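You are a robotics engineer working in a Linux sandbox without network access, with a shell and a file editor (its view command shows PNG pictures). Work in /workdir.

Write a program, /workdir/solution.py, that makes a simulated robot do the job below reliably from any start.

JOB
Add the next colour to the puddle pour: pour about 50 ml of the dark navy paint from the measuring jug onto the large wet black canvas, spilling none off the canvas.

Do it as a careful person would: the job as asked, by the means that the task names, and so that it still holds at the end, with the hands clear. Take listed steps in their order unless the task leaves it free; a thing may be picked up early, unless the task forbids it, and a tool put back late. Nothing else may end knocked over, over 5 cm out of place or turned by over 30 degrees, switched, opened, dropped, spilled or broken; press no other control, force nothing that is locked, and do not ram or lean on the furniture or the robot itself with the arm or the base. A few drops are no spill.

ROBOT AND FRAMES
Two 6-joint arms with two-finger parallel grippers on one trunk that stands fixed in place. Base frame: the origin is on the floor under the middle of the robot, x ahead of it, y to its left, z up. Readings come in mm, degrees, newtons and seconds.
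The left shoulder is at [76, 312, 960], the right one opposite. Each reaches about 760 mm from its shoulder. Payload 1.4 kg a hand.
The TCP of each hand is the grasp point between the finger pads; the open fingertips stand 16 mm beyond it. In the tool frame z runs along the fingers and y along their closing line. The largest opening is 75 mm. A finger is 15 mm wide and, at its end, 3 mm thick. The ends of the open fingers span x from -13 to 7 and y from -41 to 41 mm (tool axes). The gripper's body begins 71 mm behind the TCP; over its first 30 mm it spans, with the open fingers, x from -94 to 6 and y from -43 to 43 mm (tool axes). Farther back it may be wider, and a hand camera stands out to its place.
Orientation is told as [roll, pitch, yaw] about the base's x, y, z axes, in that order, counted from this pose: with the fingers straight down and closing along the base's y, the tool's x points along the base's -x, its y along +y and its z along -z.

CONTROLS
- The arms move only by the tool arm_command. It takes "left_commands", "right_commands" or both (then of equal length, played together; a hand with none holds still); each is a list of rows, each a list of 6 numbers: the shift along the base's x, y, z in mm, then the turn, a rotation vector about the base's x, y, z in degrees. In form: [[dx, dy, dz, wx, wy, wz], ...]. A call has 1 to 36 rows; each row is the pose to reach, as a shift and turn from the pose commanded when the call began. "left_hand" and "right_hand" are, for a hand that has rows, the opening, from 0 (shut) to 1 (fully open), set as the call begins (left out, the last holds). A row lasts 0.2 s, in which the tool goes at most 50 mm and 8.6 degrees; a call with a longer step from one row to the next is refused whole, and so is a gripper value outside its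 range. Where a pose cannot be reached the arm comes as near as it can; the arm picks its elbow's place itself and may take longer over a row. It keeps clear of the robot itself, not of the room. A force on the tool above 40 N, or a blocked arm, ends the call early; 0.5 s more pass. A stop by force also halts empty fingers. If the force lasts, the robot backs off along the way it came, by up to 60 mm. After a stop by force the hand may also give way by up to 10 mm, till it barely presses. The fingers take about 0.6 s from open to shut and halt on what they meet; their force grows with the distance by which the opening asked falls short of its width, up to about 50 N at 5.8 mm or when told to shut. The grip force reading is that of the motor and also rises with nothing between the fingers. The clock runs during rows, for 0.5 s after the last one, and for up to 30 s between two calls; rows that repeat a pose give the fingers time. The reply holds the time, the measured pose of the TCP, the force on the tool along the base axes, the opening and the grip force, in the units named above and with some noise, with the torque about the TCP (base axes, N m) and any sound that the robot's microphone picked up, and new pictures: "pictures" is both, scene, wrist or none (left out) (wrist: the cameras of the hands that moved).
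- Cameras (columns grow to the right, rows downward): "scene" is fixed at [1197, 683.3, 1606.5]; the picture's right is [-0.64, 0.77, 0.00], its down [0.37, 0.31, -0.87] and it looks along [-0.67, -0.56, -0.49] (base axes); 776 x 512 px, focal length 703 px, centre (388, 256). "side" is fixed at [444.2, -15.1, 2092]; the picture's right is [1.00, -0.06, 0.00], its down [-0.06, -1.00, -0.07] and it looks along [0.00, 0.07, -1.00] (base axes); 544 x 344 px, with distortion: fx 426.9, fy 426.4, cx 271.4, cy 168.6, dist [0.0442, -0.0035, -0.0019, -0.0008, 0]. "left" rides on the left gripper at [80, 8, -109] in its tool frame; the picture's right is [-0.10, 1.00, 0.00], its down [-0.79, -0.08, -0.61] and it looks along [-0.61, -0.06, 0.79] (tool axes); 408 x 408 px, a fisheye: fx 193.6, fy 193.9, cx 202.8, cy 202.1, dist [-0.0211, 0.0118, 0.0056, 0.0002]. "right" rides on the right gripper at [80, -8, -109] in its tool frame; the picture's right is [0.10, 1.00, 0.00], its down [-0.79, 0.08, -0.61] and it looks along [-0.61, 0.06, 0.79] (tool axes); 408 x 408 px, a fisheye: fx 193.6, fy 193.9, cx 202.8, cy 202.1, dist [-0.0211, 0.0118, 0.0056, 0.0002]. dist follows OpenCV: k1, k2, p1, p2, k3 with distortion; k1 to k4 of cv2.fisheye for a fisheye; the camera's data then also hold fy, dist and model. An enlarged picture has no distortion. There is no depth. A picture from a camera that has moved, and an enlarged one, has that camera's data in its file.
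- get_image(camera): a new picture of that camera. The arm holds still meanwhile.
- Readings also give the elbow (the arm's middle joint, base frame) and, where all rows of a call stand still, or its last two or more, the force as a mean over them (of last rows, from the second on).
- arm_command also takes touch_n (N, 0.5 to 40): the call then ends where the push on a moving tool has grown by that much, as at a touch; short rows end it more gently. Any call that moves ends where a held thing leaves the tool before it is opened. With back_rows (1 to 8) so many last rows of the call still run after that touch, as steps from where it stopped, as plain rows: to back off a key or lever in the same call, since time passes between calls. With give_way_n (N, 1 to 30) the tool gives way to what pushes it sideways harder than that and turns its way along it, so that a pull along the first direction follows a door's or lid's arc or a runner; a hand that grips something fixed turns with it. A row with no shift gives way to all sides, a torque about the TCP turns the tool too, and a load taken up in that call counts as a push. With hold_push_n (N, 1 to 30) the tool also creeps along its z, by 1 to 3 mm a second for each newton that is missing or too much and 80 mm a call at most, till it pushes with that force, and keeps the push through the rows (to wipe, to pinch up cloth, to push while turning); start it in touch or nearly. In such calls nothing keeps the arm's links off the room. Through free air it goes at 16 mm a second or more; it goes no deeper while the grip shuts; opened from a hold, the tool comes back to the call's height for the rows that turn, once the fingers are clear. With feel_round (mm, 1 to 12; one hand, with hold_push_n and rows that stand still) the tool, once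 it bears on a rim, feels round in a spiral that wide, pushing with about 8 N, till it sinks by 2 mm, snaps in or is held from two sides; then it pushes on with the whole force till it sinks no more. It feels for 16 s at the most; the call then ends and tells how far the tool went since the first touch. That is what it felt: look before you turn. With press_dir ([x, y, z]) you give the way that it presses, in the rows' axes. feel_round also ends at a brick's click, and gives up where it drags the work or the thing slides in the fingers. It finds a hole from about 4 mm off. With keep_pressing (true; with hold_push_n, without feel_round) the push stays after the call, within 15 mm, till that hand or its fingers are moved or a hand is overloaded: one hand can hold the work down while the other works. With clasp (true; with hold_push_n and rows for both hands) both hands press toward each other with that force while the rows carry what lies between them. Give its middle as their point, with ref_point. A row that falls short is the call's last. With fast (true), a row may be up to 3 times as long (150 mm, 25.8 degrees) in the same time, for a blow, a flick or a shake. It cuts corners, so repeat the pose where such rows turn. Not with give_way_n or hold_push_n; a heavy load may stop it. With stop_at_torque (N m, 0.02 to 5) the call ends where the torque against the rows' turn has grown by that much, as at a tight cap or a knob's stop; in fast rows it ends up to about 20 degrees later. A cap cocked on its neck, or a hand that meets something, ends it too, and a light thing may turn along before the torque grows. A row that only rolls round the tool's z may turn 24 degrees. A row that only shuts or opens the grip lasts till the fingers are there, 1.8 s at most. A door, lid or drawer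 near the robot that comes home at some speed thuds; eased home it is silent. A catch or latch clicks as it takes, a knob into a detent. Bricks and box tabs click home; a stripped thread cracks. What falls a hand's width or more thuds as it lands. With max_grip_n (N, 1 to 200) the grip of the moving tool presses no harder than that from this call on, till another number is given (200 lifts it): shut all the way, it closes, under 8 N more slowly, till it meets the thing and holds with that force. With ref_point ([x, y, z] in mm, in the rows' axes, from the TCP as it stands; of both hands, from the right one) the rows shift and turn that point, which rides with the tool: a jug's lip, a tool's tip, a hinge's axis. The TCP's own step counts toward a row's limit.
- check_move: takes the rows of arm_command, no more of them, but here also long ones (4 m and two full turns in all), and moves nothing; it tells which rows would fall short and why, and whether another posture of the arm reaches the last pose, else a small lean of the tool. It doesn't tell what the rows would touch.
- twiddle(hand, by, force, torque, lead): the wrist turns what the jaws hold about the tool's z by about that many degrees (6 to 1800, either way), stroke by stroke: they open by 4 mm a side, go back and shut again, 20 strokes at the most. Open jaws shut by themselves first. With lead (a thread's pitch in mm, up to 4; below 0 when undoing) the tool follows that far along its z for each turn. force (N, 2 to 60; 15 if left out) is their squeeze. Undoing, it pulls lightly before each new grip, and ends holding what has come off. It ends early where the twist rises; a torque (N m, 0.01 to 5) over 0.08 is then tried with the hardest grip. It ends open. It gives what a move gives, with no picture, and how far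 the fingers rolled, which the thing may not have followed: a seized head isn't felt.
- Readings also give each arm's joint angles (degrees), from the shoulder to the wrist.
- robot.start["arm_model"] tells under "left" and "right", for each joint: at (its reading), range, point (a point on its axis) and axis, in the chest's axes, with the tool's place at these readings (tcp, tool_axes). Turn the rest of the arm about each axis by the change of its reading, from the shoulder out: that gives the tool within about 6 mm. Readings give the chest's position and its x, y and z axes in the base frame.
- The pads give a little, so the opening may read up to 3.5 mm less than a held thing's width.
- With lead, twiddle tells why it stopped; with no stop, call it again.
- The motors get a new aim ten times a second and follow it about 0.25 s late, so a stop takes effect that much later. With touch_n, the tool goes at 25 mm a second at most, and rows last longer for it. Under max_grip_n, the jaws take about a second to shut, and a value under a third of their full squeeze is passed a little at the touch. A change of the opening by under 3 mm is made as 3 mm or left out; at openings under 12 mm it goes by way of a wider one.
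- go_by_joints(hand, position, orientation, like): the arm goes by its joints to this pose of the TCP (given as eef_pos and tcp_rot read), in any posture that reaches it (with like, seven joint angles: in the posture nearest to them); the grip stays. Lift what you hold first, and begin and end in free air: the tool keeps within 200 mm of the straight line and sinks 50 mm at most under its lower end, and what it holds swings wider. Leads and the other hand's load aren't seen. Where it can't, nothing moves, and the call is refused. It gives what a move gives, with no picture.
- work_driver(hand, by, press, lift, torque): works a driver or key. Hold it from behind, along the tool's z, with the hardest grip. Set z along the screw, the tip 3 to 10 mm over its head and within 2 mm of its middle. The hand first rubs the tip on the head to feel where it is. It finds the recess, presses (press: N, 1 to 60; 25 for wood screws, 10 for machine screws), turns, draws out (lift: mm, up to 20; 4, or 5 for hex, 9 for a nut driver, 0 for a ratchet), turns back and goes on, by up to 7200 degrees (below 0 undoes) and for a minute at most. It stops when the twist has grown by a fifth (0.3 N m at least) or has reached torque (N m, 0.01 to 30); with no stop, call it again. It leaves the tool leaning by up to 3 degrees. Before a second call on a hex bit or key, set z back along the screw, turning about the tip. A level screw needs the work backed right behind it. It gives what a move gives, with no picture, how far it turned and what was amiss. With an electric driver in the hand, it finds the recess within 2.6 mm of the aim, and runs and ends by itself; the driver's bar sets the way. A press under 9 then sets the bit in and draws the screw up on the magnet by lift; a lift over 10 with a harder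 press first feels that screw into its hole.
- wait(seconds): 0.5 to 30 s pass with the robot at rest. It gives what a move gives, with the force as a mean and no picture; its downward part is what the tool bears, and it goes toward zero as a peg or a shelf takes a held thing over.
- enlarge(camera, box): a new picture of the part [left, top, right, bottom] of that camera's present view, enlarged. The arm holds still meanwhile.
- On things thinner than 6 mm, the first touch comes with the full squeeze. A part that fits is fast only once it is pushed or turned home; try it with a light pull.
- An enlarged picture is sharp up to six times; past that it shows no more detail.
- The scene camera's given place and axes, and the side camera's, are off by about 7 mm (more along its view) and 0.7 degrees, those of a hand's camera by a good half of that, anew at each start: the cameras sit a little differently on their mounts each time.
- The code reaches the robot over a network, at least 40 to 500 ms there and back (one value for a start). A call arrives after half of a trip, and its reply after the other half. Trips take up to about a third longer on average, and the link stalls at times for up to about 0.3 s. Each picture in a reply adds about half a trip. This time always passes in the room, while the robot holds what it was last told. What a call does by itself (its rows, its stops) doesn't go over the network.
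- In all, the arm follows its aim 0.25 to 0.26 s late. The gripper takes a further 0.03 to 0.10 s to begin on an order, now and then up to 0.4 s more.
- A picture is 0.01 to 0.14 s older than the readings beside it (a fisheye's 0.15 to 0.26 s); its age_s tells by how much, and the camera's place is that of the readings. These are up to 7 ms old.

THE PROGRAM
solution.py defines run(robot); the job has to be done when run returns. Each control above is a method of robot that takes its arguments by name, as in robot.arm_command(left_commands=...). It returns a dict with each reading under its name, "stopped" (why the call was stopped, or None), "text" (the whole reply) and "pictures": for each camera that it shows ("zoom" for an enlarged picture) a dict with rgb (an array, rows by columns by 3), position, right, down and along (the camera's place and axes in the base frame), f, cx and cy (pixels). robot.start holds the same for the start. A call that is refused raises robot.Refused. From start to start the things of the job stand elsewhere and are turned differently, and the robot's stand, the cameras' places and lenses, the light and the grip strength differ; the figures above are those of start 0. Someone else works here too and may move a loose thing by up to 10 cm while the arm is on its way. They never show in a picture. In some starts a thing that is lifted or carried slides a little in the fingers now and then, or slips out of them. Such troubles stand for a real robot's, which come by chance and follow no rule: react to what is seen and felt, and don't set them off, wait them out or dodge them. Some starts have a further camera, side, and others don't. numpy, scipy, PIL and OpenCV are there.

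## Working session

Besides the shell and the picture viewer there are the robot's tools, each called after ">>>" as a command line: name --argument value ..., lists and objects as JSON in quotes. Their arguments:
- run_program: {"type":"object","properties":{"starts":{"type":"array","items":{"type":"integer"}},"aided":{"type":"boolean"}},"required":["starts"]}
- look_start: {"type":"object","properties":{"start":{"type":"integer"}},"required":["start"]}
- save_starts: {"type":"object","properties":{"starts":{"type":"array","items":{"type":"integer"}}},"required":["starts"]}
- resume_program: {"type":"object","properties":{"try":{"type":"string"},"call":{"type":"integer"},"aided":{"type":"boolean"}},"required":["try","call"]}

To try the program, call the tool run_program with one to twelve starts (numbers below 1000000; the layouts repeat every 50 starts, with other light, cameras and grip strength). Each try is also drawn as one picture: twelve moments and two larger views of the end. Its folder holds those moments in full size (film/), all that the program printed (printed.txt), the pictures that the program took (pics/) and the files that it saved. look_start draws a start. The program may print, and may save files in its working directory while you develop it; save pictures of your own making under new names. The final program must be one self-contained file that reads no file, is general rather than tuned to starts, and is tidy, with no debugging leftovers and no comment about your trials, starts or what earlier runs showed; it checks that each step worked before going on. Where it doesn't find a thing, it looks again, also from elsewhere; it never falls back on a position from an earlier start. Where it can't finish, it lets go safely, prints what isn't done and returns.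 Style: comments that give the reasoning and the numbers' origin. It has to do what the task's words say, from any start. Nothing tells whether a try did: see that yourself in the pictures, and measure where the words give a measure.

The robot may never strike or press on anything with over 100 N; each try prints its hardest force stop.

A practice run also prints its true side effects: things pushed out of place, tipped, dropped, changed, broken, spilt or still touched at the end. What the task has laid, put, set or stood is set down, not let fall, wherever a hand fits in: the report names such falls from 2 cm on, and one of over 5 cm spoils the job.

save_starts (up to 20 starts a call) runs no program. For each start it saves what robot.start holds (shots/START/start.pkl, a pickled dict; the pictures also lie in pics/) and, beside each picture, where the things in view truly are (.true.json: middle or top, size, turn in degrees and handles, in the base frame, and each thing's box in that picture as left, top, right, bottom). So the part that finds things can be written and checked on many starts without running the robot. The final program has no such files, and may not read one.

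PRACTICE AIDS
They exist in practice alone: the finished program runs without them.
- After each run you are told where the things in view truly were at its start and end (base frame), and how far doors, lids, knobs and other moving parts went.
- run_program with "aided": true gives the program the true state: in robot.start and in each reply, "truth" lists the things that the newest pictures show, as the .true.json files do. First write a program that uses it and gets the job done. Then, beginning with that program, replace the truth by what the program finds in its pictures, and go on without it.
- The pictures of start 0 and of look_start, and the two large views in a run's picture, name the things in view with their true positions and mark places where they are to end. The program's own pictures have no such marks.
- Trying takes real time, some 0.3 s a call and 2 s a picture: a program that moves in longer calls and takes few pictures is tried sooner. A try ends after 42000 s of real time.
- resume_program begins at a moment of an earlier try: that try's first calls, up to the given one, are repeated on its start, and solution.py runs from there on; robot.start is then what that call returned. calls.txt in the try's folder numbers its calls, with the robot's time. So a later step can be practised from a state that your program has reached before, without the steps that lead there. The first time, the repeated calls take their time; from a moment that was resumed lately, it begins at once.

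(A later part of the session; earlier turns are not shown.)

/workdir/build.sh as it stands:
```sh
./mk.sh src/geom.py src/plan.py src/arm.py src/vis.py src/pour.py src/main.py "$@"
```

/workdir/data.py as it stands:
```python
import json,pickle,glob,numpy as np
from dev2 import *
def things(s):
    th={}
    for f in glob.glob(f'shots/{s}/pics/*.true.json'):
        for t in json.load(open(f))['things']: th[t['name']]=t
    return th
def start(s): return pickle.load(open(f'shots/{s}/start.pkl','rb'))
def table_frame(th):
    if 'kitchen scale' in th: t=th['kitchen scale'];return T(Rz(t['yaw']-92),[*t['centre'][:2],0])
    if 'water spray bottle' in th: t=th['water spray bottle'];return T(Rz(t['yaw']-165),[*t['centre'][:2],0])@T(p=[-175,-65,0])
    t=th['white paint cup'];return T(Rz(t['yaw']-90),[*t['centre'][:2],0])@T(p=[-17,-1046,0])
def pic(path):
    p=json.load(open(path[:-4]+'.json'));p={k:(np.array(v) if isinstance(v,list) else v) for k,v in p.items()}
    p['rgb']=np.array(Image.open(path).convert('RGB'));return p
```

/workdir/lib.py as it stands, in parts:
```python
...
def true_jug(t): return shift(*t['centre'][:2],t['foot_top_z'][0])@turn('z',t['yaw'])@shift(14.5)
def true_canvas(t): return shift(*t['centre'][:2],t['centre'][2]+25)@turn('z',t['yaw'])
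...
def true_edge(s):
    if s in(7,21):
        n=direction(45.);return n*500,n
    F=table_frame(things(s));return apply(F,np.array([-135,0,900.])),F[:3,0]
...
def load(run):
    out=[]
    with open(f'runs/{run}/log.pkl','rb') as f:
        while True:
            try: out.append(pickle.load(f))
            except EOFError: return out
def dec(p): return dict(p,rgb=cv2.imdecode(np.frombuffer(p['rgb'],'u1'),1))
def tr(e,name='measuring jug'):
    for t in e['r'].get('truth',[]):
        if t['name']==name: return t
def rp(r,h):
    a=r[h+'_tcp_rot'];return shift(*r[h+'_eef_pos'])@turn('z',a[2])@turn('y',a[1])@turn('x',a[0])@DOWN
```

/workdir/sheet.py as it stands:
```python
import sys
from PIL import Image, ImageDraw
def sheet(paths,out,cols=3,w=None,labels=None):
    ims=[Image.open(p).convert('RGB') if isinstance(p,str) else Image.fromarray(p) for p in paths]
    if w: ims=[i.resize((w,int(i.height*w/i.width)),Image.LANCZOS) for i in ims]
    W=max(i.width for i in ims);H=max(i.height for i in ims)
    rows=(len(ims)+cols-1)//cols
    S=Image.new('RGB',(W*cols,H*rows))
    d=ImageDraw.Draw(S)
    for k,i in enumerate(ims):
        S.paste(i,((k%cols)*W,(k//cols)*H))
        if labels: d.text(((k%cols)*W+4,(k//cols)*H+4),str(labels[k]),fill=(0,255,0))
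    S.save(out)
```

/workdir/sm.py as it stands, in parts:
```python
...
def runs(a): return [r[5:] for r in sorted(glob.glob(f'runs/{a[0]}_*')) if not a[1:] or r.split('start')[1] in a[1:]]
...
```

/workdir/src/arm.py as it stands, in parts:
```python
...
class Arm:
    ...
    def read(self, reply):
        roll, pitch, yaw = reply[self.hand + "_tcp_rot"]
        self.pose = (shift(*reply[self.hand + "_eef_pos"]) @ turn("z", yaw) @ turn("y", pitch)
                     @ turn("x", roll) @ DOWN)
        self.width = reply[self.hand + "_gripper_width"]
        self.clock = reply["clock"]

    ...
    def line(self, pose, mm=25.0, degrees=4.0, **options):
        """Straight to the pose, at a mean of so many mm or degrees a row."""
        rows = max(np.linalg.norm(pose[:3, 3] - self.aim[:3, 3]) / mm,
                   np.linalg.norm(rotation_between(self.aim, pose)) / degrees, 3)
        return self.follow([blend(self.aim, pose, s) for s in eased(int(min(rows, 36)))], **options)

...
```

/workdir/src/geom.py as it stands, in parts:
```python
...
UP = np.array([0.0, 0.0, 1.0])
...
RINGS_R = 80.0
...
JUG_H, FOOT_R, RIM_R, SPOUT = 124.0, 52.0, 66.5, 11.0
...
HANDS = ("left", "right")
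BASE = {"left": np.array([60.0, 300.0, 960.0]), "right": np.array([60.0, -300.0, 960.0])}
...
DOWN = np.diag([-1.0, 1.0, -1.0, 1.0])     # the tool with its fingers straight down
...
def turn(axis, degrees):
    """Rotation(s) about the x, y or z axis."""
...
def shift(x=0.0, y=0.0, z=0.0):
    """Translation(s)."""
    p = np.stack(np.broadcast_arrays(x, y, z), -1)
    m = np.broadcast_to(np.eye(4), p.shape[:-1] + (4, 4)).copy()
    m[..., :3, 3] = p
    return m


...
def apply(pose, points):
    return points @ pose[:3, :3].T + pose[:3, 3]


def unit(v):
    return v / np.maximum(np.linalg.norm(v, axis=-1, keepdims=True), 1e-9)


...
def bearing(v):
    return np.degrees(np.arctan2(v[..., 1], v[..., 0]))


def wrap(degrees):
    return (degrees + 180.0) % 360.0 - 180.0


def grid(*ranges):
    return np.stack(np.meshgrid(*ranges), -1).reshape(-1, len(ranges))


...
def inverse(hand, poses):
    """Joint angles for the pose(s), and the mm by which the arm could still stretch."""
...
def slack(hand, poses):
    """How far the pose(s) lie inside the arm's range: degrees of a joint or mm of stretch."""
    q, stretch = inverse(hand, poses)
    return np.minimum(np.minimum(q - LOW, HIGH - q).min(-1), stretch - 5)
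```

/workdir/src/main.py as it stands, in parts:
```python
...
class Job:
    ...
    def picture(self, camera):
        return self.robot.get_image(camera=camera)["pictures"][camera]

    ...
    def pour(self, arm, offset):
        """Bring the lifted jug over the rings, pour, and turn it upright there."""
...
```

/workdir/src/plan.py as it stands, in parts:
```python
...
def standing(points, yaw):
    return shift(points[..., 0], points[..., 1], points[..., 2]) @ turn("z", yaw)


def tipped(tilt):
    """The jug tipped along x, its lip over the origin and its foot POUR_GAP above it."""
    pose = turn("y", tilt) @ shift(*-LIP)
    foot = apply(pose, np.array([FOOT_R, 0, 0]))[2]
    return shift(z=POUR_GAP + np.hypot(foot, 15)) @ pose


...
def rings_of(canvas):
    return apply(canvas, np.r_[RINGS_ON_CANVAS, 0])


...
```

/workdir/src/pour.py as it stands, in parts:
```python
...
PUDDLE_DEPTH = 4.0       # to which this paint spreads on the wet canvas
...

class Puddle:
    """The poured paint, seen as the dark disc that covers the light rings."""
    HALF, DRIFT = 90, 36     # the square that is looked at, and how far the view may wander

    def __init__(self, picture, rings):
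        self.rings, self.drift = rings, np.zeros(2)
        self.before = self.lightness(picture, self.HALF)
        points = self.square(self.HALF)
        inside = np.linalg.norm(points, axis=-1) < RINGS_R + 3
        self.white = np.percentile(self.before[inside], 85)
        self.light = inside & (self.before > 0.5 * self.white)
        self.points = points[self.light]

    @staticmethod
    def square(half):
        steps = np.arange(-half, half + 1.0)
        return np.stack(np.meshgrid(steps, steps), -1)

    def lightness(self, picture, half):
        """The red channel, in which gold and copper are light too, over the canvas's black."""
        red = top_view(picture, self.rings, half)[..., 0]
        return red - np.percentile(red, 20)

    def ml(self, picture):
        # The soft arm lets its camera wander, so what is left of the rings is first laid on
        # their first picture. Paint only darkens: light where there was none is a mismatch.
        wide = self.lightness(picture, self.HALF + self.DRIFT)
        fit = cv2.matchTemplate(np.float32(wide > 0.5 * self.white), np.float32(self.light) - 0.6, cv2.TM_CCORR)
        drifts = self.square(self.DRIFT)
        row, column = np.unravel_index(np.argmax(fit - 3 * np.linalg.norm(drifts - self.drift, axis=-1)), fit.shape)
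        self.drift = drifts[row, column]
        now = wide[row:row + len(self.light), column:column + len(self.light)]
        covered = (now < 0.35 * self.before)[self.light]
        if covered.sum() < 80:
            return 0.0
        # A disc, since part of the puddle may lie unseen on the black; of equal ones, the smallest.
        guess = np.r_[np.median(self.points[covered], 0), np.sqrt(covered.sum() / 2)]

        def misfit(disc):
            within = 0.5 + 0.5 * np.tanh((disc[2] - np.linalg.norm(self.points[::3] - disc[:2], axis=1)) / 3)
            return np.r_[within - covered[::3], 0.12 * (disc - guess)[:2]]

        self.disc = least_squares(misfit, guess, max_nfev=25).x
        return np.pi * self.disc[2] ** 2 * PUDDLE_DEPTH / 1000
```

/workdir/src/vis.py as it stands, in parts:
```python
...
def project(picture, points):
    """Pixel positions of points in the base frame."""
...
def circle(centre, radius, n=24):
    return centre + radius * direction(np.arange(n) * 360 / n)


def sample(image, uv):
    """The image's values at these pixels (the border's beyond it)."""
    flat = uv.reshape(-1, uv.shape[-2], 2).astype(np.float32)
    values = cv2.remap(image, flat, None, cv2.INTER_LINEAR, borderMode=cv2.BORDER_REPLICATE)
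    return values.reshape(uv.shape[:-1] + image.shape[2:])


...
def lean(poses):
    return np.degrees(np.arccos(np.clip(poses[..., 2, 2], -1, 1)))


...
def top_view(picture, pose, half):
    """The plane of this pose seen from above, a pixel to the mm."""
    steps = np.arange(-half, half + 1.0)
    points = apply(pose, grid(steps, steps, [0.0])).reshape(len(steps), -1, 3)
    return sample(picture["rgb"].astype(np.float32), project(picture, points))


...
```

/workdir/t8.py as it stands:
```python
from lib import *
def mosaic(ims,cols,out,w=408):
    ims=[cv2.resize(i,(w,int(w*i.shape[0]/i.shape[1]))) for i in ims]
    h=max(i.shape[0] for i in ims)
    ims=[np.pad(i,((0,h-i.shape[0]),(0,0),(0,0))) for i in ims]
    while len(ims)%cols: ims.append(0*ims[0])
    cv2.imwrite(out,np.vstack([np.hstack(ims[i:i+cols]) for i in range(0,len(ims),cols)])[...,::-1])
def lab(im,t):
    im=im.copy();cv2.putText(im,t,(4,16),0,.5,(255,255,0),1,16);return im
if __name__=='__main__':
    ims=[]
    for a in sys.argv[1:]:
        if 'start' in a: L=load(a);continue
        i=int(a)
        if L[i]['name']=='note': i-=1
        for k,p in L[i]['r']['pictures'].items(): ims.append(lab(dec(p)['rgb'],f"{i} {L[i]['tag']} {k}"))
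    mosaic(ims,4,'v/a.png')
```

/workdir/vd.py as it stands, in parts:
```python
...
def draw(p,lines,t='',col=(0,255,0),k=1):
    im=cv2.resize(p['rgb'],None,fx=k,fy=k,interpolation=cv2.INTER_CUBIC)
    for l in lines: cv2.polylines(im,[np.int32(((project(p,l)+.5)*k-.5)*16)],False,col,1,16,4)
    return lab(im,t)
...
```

```bash
cd /workdir && cat > gy.py <<'E'
# jug's motion on closing and on lifting: python gy.py RUN...
from sm import *
for a in sys.argv[1:]:
  for r in runs([a]):
    L=load(r);t=None;st=None
    for i,e in enumerate(L):
        if e.get('fn')=='plan_step': step=e['out']
        if e['name']=='note': continue
        n=tr(e)
        if e['name']=='arm_command':
            h='left' if 'left_commands' in e['kw'] else 'right'
            if e['kw'].get(h+'_hand')==0: st=dict(t0=t,t1=n,P=rp(e['r'],h),w=e['r'][h+'_gripper_width'],aim=e['arms'][h]['aim'],h=h,i=i)
            elif st and h==st['h'] and n:
                P=st['P'];f=unit(P[:3,2]*[1,1,0]);side=step[1][2];l=np.cross(UP,f)*side
                d=(true_jug(st['t1'])-true_jug(st['t0']))[:3,3];Q=rp(e['r'],h)
                print(r[:3],r[9:].rjust(2),h[0],tuple(int(v) for v in step[1]),'w%.1f>%.1f'%(st['w'],e['r'][h+'_gripper_width']),'close: dyaw*side %d fw %.0f in %.0f tilt %d dz %.0f'%(wrap(st['t1']['yaw']-st['t0']['yaw'])*side,d@f,d@l,st['t1']['tilt'],P[2,3]-st['aim'][2,3]-2),
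                  '| lift dyaw %d (hand %d) tilt %d foot %d hand %d'%(wrap(n['yaw']-st['t1']['yaw'])*side,wrap(bearing(Q[:3,2])-bearing(P[:3,2]))*side,n['tilt'],n['foot_top_z'][0]-900,Q[2,3]-P[2,3]));st=None
        t=n or t
E
python gy.py 019 021
```

```text
019  0 r (305, 58, -1) w9.2>8.9 close: dyaw*side 2 fw -2 in -3 tilt 1 dz -4 | lift dyaw -1 (hand -1) tilt 1 foot 19 hand 22
019 18 r (92, 45, 1) w6.8>6.8 close: dyaw*side -8 fw 9 in 0 tilt 1 dz -10 | lift dyaw 0 (hand -1) tilt 2 foot 25 hand 28
019 18 r (134, 63, 1) w12.7>12.7 close: dyaw*side -1 fw 1 in -3 tilt 1 dz 2 | lift dyaw 0 (hand 0) tilt 1 foot 85 hand 88
019  2 r (134, 52, 1) w6.1>6.1 close: dyaw*side -12 fw 16 in 5 tilt 3 dz 5 | lift dyaw 0 (hand -1) tilt 2 foot 87 hand 91
019 27 r (134, 63, 1) w11.1>11.1 close: dyaw*side 1 fw -2 in -1 tilt 1 dz 1 | lift dyaw 0 (hand 0) tilt 1 foot 89 hand 92
021  0 r (305, 58, -1) w10.4>10.4 close: dyaw*side 4 fw -3 in -3 tilt 2 dz -6 | lift dyaw -1 (hand -1) tilt 0 foot 26 hand 27
021  0 l (134, 58, -1) w9.6>9.2 close: dyaw*side 7 fw -5 in -5 tilt 1 dz 8 | lift dyaw 0 (hand 0) tilt 2 foot 15 hand 20
021  0 l (134, 63, -1) w8.9>8.5 close: dyaw*side 8 fw -6 in -6 tilt 0 dz 7 | lift dyaw -2 (hand 0) tilt 1 foot 14 hand 18
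021 29 r (312, 45, -1) w7.1>7.1 close: dyaw*side 4 fw -2 in 5 tilt 1 dz -5 | lift dyaw 0 (hand 0) tilt 2 foot 25 hand 29
021 29 r (99, 45, 1) w6.5>6.5 close: dyaw*side -3 fw 3 in -5 tilt 0 dz -2 | lift dyaw 0 (hand 0) tilt 1 foot 26 hand 29
021 29 l (134, 63, -1) w11.5>11.5 close: dyaw*side 12 fw -11 in 2 tilt 1 dz 10 | lift dyaw 1 (hand 0) tilt 2 foot 17 hand 23
021  3 r (148, 52, -1) w7.2>3.9 close: dyaw*side 4 fw -4 in 5 tilt 1 dz -9 | lift dyaw -7 (hand 1) tilt 2 foot 2 hand 34
021  3 l (134, 63, -1) w9.9>9.9 close: dyaw*side 10 fw -8 in 3 tilt 2 dz 6 | lift dyaw 0 (hand -1) tilt 2 foot 21 hand 26
021  7 l (148, 58, 1) w11.1>11.1 close: dyaw*side 13 fw -7 in 9 tilt 2 dz -4 | lift dyaw 0 (hand 0) tilt 2 foot 18 hand 21
021  7 l (134, 52, -1) w8.9>8.9 close: dyaw*side 7 fw -5 in -6 tilt 3 dz -5 | lift dyaw -1 (hand -1) tilt 1 foot 25 hand 28
```

```bash
cd /workdir && cat > rch.py <<'E'
from lib import *
def pinch2(place, slant, side,depth=None):
    a=np.radians(slant);depth = depth or min(25, 71 * np.cos(a) - 10)
    ahead=(depth*np.tan(a)-16*np.sin(a))/2
    return (turn("z", place * side) @ shift(60, 0, JUG_H - depth) @ turn("z", 90 * side) @ shift(ahead) @ turn("x", 6 * side) @ turn("y", -slant) @ DOWN)
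h='left'
for slant in(52,58,63,68):
  o=[]
  for place in(127,134,140,146,215,228,250,280,300):
    g=pinch2(place,slant,-1)
    r,y=np.arange(500,800,2.)[:,None],np.arange(-180,180,4.)
    P=standing(np.array([60,300,950])+r[...,None]*[1,0,0],y)
    s=np.min([slack(h,P@(tipped(t)@g)) for t in(50,58,65)],0)
    i,j=np.unravel_index(np.argmax((s>4)*r+0.01*s),s.shape);o.append('%d:%d/%d'%(place,r[i,0],y[j]))
    if place==140: k=[(t,inverse(h,P[i,j]@tipped(t)@g)) for t in(38,50,58,65,70)]
  print(slant,*o)
  if slant==63:
    for a in k: print('   ',a)
d=[]
for s in range(50):
    R=rings_of(true_canvas(things(s)['large wet canvas']));d.append((int(min(np.hypot(*(R-BASE[h])[:2]) for h in HANDS)),s))
print(sorted(d)[::-1])
E
python rch.py
```

```text
52 127:690/-116 134:682/-112 140:674/-108 146:664/-104 215:500/-76 228:500/-76 250:500/72 280:518/84 300:556/96
58 127:700/-112 134:696/-108 140:690/-104 146:680/-100 215:500/-72 228:500/-72 250:500/72 280:500/76 300:562/84
63 127:710/-112 134:706/-108 140:702/-104 146:694/-100 215:500/-72 228:500/-72 250:500/72 280:500/76 300:568/80
    (38, (array([ 2.3, 64.8, 13.8, 13.1, 28.2, 22. ]), np.float64(-10.940183087221385)))
    (50, (array([  0.1,  58. ,  35.2, -11.1,  29.7,  35.3]), np.float64(9.004426317914408)))
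    (58, (array([ -1.3,  55.6,  46.2, -26.2,  29.6,  44.4]), np.float64(20.558309048275817)))
    (65, (array([ -2.5,  55.6,  52.2, -37.5,  28.7,  52.3]), np.float64(28.799896183936596)))
    (70, (array([ -3.3,  56.4,  55.2, -44.8,  27.7,  57.8]), np.float64(33.355908313016755)))
68 127:718/-112 134:716/-108 140:714/-104 146:708/-100 215:510/-72 228:500/-72 250:500/8 280:500/72 300:576/76
[(778, 3), (769, 42), (762, 29), (761, 8), (759, 37), (749, 44), (740, 6), (737, 39), (736, 26), (730, 31), (724, 18), (719, 5), (715, 49), (715, 20), (714, 43), (712, 19), (707, 32), (706, 48), (705, 22), (685, 17), (679, 24), (661, 45), (660, 28), (660, 1), (659, 23), (658, 12), (658, 4), (649, 25), (646, 9), (643, 47), (640, 27), (636, 34), (629, 7), (618, 35), (612, 11), (610, 15), (609, 0), (607, 46), (596, 21), (589, 40), (584, 10), (577, 13), (574, 41), (572, 2), (566, 33), (553, 38), (553, 14), (515, 16), (506, 36), (504, 30)]
```

```bash
cd /workdir
cp src/pour.py src/pour_v2.txt
python - <<'E'
s=open('src/pour.py').read()
i=s.index('class Puddle')
s=s[:i]+'''class Puddle:
    """The poured paint, seen as the dark disc that covers the light rings."""
    HALF, DRIFT = 90, 36     # the square that is looked at, and how far the view may wander

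    def __init__(self, picture, rings):
        self.rings, self.drift = rings, np.zeros(2)
        self.before = self.lightness(picture, self.HALF)
        points = self.square(self.HALF)
        inside = np.linalg.norm(points, axis=-1) < RINGS_R + 3
        self.dim = 0.4 * np.percentile(self.before[inside], 85)
        self.light = inside & (self.before > self.dim)
        self.points = points[self.light]
        self.centre = np.zeros(2)

    @staticmethod
    def square(half):
        steps = np.arange(-half, half + 1.0)
        return np.stack(np.meshgrid(steps, steps), -1)

    def lightness(self, picture, half):
        """The red channel, in which gold and copper are light too, less the sheen of
        the wet paint, which is no more than the least blue nearby."""
        view = top_view(picture, self.rings, half)
        return view[..., 0] - cv2.morphologyEx(cv2.blur(view[..., 2], (3, 3)), cv2.MORPH_OPEN, np.ones((21, 21)))

    def covered_area(self, picture):
        """How much of the rings lies under paint; the disc's centre is found anew from its outline."""
        # The soft arm lets its camera wander, so what is left of the rings is first laid on
        # their first picture. Paint only darkens: light where there was none is a mismatch.
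        wide = self.lightness(picture, self.HALF + self.DRIFT)
        fit = cv2.matchTemplate(np.float32(wide > self.dim), np.float32(self.light) - 0.6, cv2.TM_CCORR)
        drifts = self.square(self.DRIFT)
        row, column = np.unravel_index(np.argmax(fit - 3 * np.linalg.norm(drifts - self.drift, axis=-1)), fit.shape)
        self.drift = drifts[row, column]
        now = wide[row:row + len(self.light), column:column + len(self.light)]
        covered = (now < 0.5 * self.before)[self.light]
        self.dbg=now,covered
        if covered.sum() < 80:
            return 0
        guess = np.r_[np.median(self.points[covered], 0), np.sqrt(covered.sum() / 2)]

        def misfit(disc):
            within = 0.5 + 0.5 * np.tanh((disc[2] - np.linalg.norm(self.points - disc[:2], axis=1)) / SOFT)
            return np.r_[within - covered, PRIOR * (disc - guess)[:2]]

        self.disc = least_squares(misfit, guess, max_nfev=25).x
        self.centre = self.disc[:2]
        return int(np.sum(np.linalg.norm(self.points - self.centre, axis=1) < self.disc[2]))

    def ml(self, area):
        """The paint in the disc that covers this much of the rings; the rest of it lies unseen on the black."""
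        radius = np.r_[0, np.sort(np.linalg.norm(self.points - self.centre, axis=1))][area]
        return np.pi * radius ** 2 * PUDDLE_DEPTH / 1000

SOFT,PRIOR=2,0.06
'''
open('src/pour.py','w').write(s)
E
cat > pd.py <<'E'
# replay the puddle measure on a run's zooms
from vd import *
import lib
def frames(run):
    L=load(run);rings=None;fr=[];clock=0;ref=None
    for i,e in enumerate(L):
        if e['name']=='note':
            if e.get('fn')=='find_rings' and not fr: rings=e['out'][1];ref=L[i-1]
            if e.get('fn')=='ml': fr.append((i,clock,dec(L[i-1]['r']['pictures']['zoom']),e['out']))
        elif 'clock' in e['r']: clock=e['r']['clock']
    return rings,fr,fr and dec(ref['r']['pictures']['zoom'])
def overlay(P,p,t,m):
    c=P.centre*.5;im=top_view(p,P.rings@shift(*P.drift+c),130);im=np.uint8(255*(im/255)**.6)
    q=np.int32(P.points[P.dbg[1]]-c+130).clip(0,260)[::5];im[q[:,1],q[:,0]]=(60,60,255)
    cv2.circle(im,tuple(int(16*(v+130)) for v in P.centre-c),int(16*np.sqrt(m*1000/np.pi/PUDDLE_DEPTH)),(0,255,0),1,16,4)
    return lab(im,t)
if __name__=='__main__':
  ims=[];N=int(os.environ.get('N',6))
  for run in [r[5:] for a in sys.argv[1:] for r in sorted(glob.glob('runs/'+a+('' if 'start' in a else '_*')))]:
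    rings,fr,ref=frames(run)
    if not fr: continue
    P=Puddle(ref,rings);o=[];t=time.time();k=[]
    for i,c,p,old in fr:
        m=P.ml(P.covered_area(p))
        if m>0:k.append(overlay(P,p,f'{run[9:]} {i} {m:.0f}',m));o.append('%.0f'%m)
    d=np.array(p['position'])-rings[:3,3]
    print(run,' '.join(o[::max(1,len(o)//20)]+o[-1:]),P.drift,P.centre,'el %d lean %.1f'%(np.degrees(np.arcsin(unit(d)@rings[:3,2])),lean(rings)),'%.3f s'%((time.time()-t)/len(fr)))
    if k: ims+=[k[int(j)] for j in np.linspace(len(k)-1,0,N)[::-1]]
  mosaic(ims,6,'v/a.png',261)
E
python pd.py 019 021
```

```text
019_start18 2 5 6 11 16 20 22 24 32 42 51 51 51 51 51 51 [0. 0.] [-19.2 -15.2] el 29 lean 0.4 0.018 s
019_start2 2 3 3 4 5 6 9 12 15 17 19 21 23 24 26 27 28 29 30 31 32 33 33 35 37 41 41 41 [ 0. -1.] [20.3 -0.5] el 33 lean 3.4 0.028 s
019_start27 8 12 16 21 25 29 33 36 55 60 60 61 61 61 [0. 0.] [-45.3 -52.5] el 40 lean 3.3 0.020 s
021_start0 2 4 5 6 7 9 9 10 13 16 19 22 25 27 29 31 34 35 37 39 41 42 43 45 49 49 [-1.  0.] [-2.  14.8] el 31 lean 5.9 0.029 s
021_start29 9 13 21 25 28 49 49 49 49 [1. 2.] [-92.4  30.9] el 23 lean 3.1 0.011 s
021_start3 11 12 15 17 20 23 26 27 28 29 29 29 31 32 33 36 36 38 41 40 49 50 52 64 64 64 [1. 0.] [-100.7   22. ] el 21 lean 6.4 0.030 s
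021_start7 2 5 10 14 16 23 26 26 30 34 38 47 51 55 61 68 70 85 115 114 114 114 [2. 0.] [-0.2 28.5] el 17 lean 5.5 0.022 s
```

View /workdir/v/a.png

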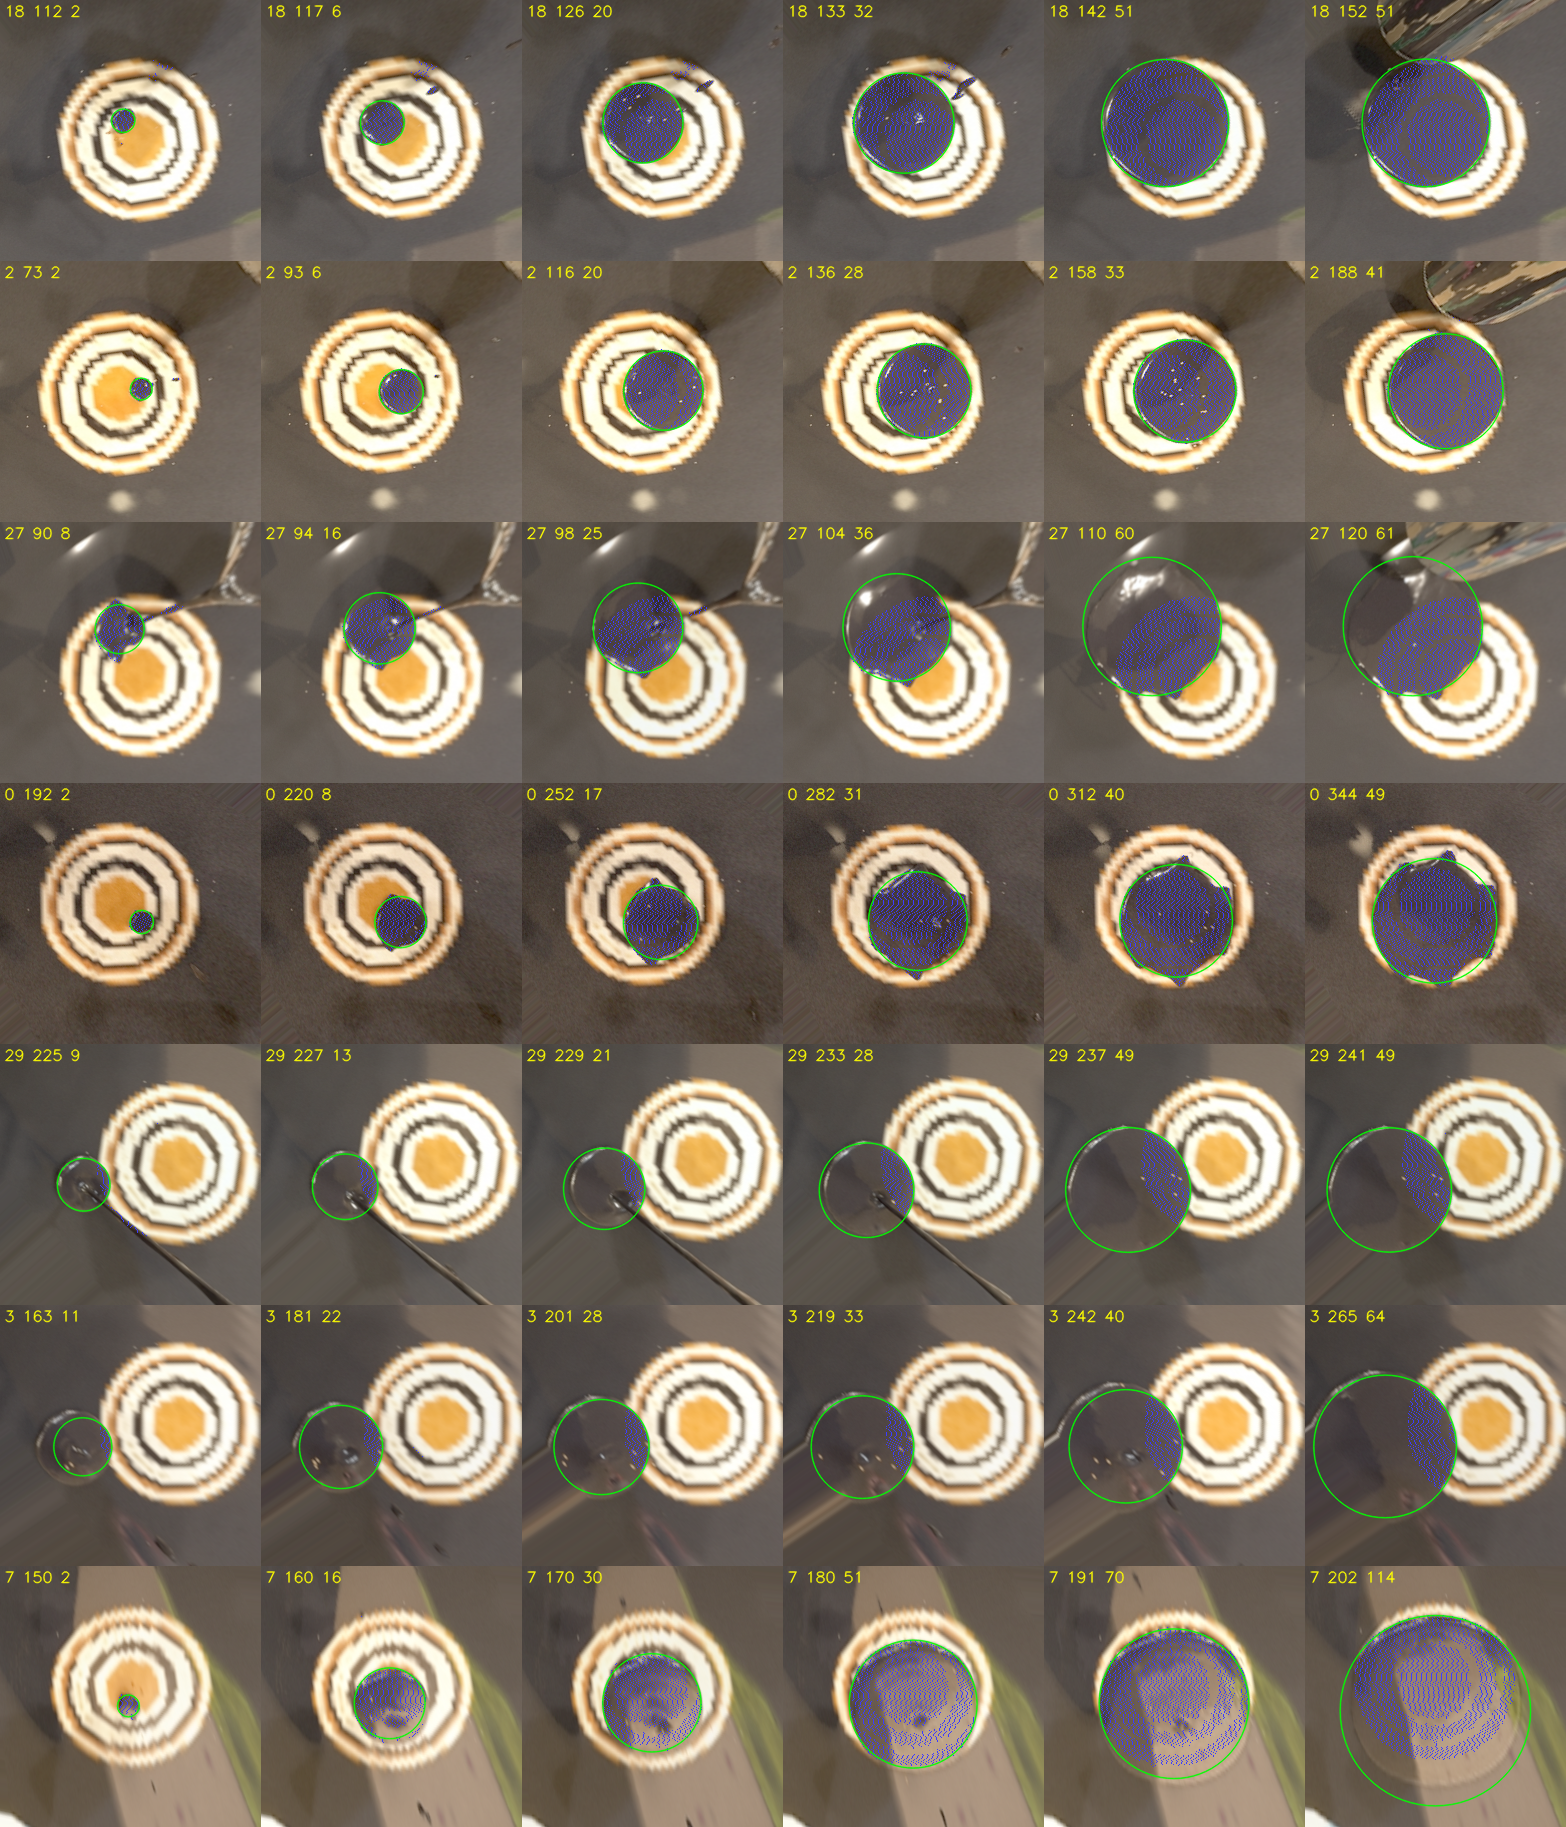

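```bash
cd /workdir && cat > t20.py <<'E'
from pd import *
ims=[]
for run,ks in(('021_start0',(.45,.7,1)),('019_start27',(.72,.85,1))):
    rings,fr,ref=frames(run)
    for k in ks:
        i,c,p,_=fr[int(k*(len(fr)-1))]
        st=np.arange(-100,100,.42);o=(0,0) if '021' in run else(-30,-40)
        pts=apply(rings@shift(*o),grid(st,st,[0.])).reshape(len(st),-1,3)
        im=sample(p['rgb'].astype('f4'),project(p,pts));ims.append(lab(np.uint8(255*np.clip(im/110,0,1)**.7),f'{run} {i} t={c}'))
mosaic(ims,3,'v/a.png',477)
E
python t20.py
```

```text
(no output)
```

View /workdir/v/a.png

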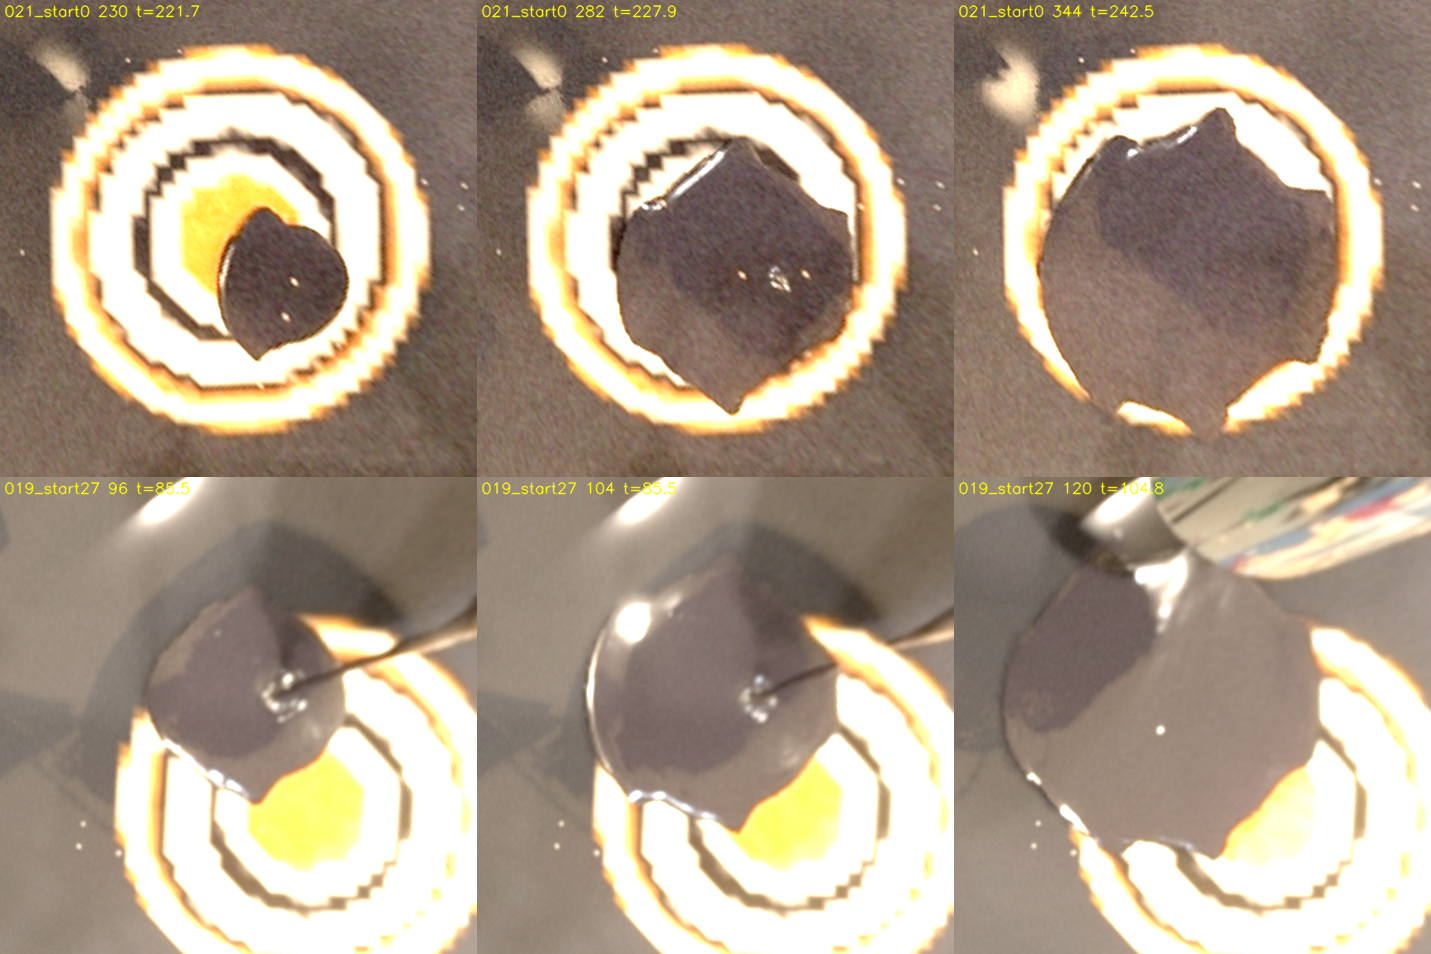

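```bash
cd /workdir && cat > ed.py <<'E'
from vd import *
from sm import runs
ims=[]
for a in sys.argv[1:]:
  for r in runs([a]):
    try: L=load(r)
    except Exception: 
        L=[];f=open(f'runs/{r}/log.pkl','rb')
        try:
            while 1:L.append(pickle.load(f))
        except Exception: pass
    s=int(r.split('start')[1])%50
    for e in L:
        if e.get('fn')=='find_jug': J=e['out'][1]
        if e['name']=='get_image': p=dec(list(e['r']['pictures'].values())[0])
        if e.get('fn')=='find_edge':
            sc,(f,n)=e['out'];F,N=true_edge(s);T=true_jug(things(s)['measuring jug'])[:3,3]
            al=np.cross(UP,N);al*=np.sign(al@(true_canvas(things(s)['large wet canvas'])[:3,3]-T))
            er=[(J[:3,3]+k*al-f)@n-(T+k*al-F)@N for k in(0,150)]
            print(r,'sc %.2f true %.0f err %.0f %.0f ang %.0f'%(sc,(T-F)@N,*er,wrap(bearing(n)-bearing(N))),'jug err',(J[:3,3]-T).round())
            if abs(er[0])>15: ims.append(draw(p,[f+np.arange(-600,601,50)[:,None]*np.cross(UP,n)],r))
            break
mosaic(ims[:4],2,'v/a.png',776)
E
python ed.py 019 020; grep -n "def mosaic" -A8 t8.py
```

```text
019_start0 sc 0.31 true 181 err 5 5 ang 0 jug err [-17.   3.  -2.]
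019_start18 sc 0.50 true 136 err 2 5 ang 1 jug err [10. -5.  2.]
019_start2 sc 0.42 true 117 err 9 12 ang 1 jug err [ 8.  8. -9.]
019_start27 sc 0.33 true 78 err -0 -3 ang -1 jug err [18. -7. -8.]
019_start3 sc 0.42 true 211 err -1 -1 ang 0 jug err [ -9. -24.   1.]
019_start7 sc 0.56 true 183 err 67 67 ang 0 jug err [  7. -18.   7.]
020_start0 sc 0.31 true 181 err 5 5 ang 0 jug err [-17.   3.  -2.]
020_start1 sc 0.33 true 131 err 7 10 ang 1 jug err [14.  8. -5.]
020_start29 sc 0.30 true 168 err 2 4 ang 1 jug err [ -1.  11. -17.]
020_start3 sc 0.42 true 211 err -1 -1 ang 0 jug err [ -9. -25.   1.]
020_start33 sc 0.35 true 185 err 1 -4 ang -2 jug err [-4. -9. -4.]
020_start35 sc 0.68 true 278 err 4 4 ang 0 jug err [-8. -2. -5.]
020_start37 sc 0.65 true 120 err 2 2 ang 0 jug err [  3. -17.  18.]
020_start38 sc 0.27 true 143 err 11 11 ang 0 jug err [ 2. 19. -5.]
020_start42 sc 0.42 true 203 err 7 7 ang 0 jug err [  7. -13.  -4.]
020_start48 sc 0.24 true 200 err 10 10 ang 0 jug err [3. 3. 3.]
020_start7 sc 0.56 true 183 err 67 67 ang 0 jug err [  7. -18.   7.]
020_start8 sc 0.28 true 93 err 25 25 ang 0 jug err [-4.  3. -0.]
2:def mosaic(ims,cols,out,w=408):
3-    ims=[cv2.resize(i,(w,int(w*i.shape[0]/i.shape[1]))) for i in ims]
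4-    h=max(i.shape[0] for i in ims)
5-    ims=[np.pad(i,((0,h-i.shape[0]),(0,0),(0,0))) for i in ims]
6-    while len(ims)%cols: ims.append(0*ims[0])
7-    cv2.imwrite(out,np.vstack([np.hstack(ims[i:i+cols]) for i in range(0,len(ims),cols)])[...,::-1])
8-def lab(im,t):
9-    im=im.copy();cv2.putText(im,t,(4,16),0,.5,(255,255,0),1,16);return im
10-if __name__=='__main__':
```

View /workdir/v/a.png

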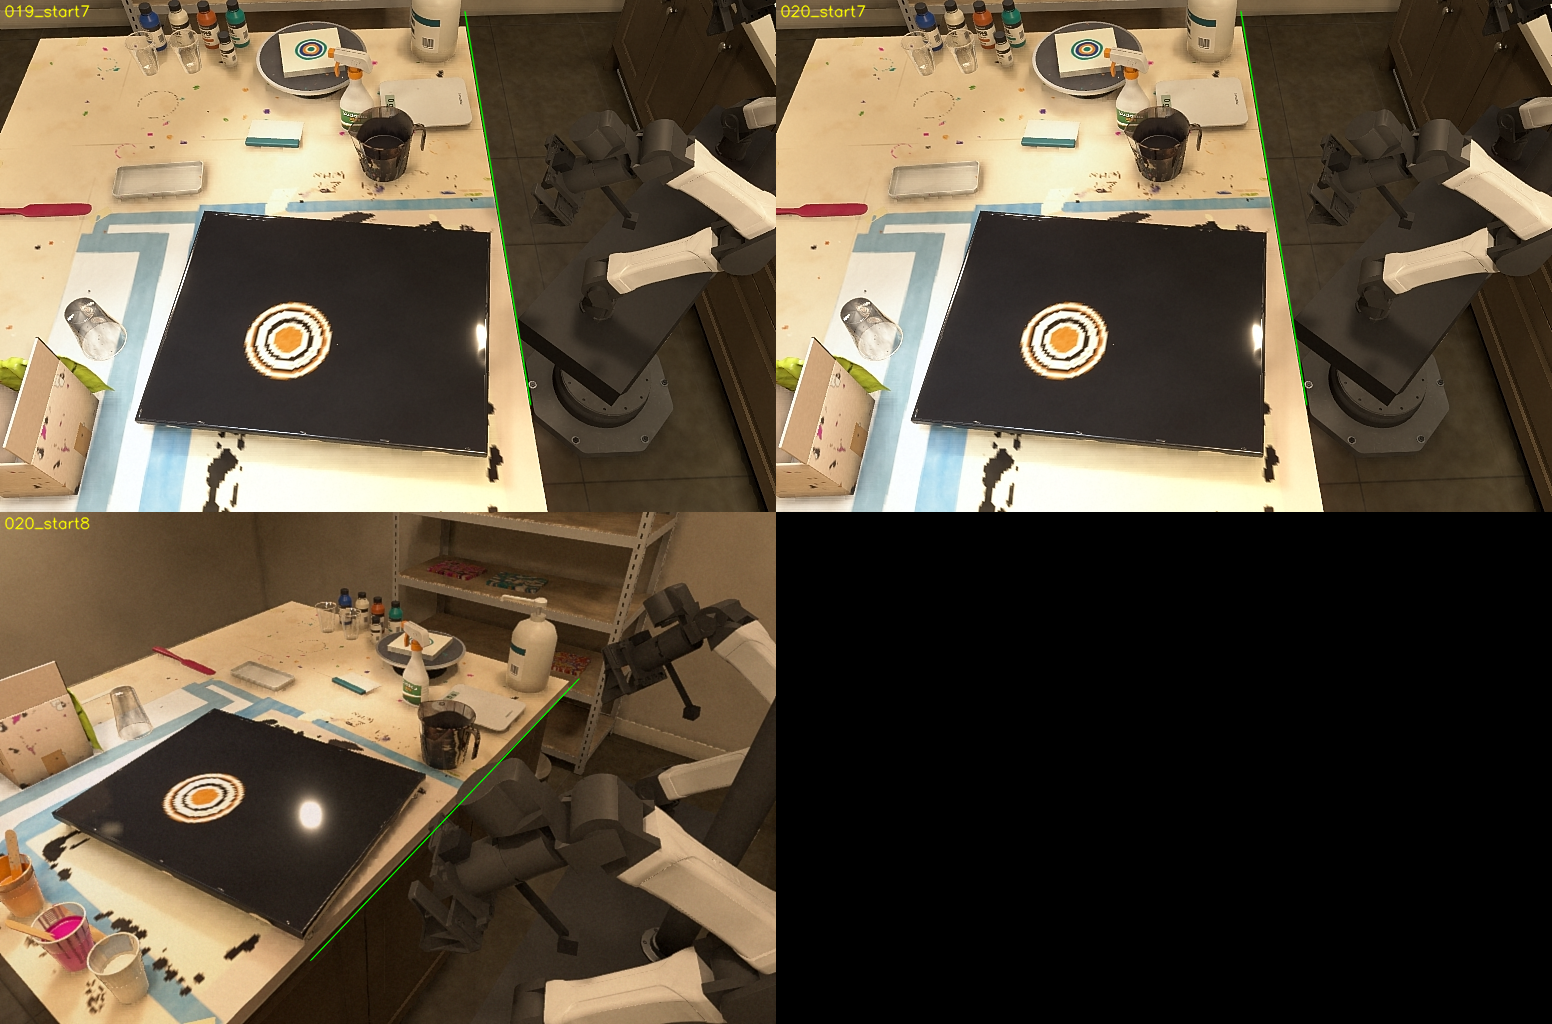

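```bash
cd /workdir && cat > tp.py <<'E'
# ml and tilt against time: python tp.py RUN... -> v/a.png
from pd import *
def series(run):
    L=load(run);rings,fr,ref=frames(run)
    if not fr: return
    P=Puddle(ref,rings);A={}
    for i,c,p,_ in fr: A[i]=P.covered_area(p);A[i]=(A[i],P.ml(A[i]))
    T=[];M=[];pend=[];last=None;stop=[]
    for i,e in enumerate(L):
        if i in A: pend.append(A[i])
        if e['name']=='arm_command' and 'pour' in e['stack']:
            h='left' if 'left_commands' in e['kw'] else 'right';a=e['arms'][h]
            if a['grip'] is None: continue
            n=len(e['kw'][h+'_commands']);c=e['r']['clock'];b=c-.5-.2*n
            if pend:
                for k,m in enumerate(pend): M.append((last+(b-last)*(k+.67)/(len(pend)+.67),P.ml(m[0]),m[1]))
                pend=[]
            G=np.linalg.inv(a['grip']);T.append((c,lean(a['aim']@G),lean(rp(e['r'],h)@G),b));last=c
    return np.array(T),np.array(M)
if __name__=='__main__':
  ims=[]
  for run in [r[5:] for a in sys.argv[1:] for r in sorted(glob.glob('runs/'+a+('' if 'start' in a else '_*')))]:
    S=series(run)
    if not S or not (S[1][:,1]>0).any(): continue
    T,M=S;t0=M[M[:,1]>0][0,0]-8;im=np.full((300,500,3),255,'u1');X=lambda t:int((t-t0)*12)
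    for v in range(0,100,10): cv2.line(im,(0,299-v*3),(500,299-v*3),(150,)*3 if v==50 else(225,)*3)
    for v in range(0,45,5): cv2.line(im,(v*12,0),(v*12,300),(225,)*3)
    for t,a,b in M: cv2.circle(im,(X(t),int(299-3*b)),2,(0,200,0),-1);cv2.circle(im,(X(t),int(299-3*a)),1,(0,0,255),-1)
    for k,col in((1,(0,0,0)),(2,(255,0,0))):
        pts=[q for u,v in zip(T,T[1:]) for q in((X(v[3]),299-(u[k]-40)*10),(X(v[0]-.5*(k==1)),299-(v[k]-40)*10))];cv2.polylines(im,[np.int32(pts)],False,col,1,16)
    cv2.putText(im,run,(300,290),0,.5,(0,0,0),1,16);ims.append(im)
  mosaic(ims,3,'v/a.png',500)
E
python tp.py 019 021
```

```text
(no output)
```

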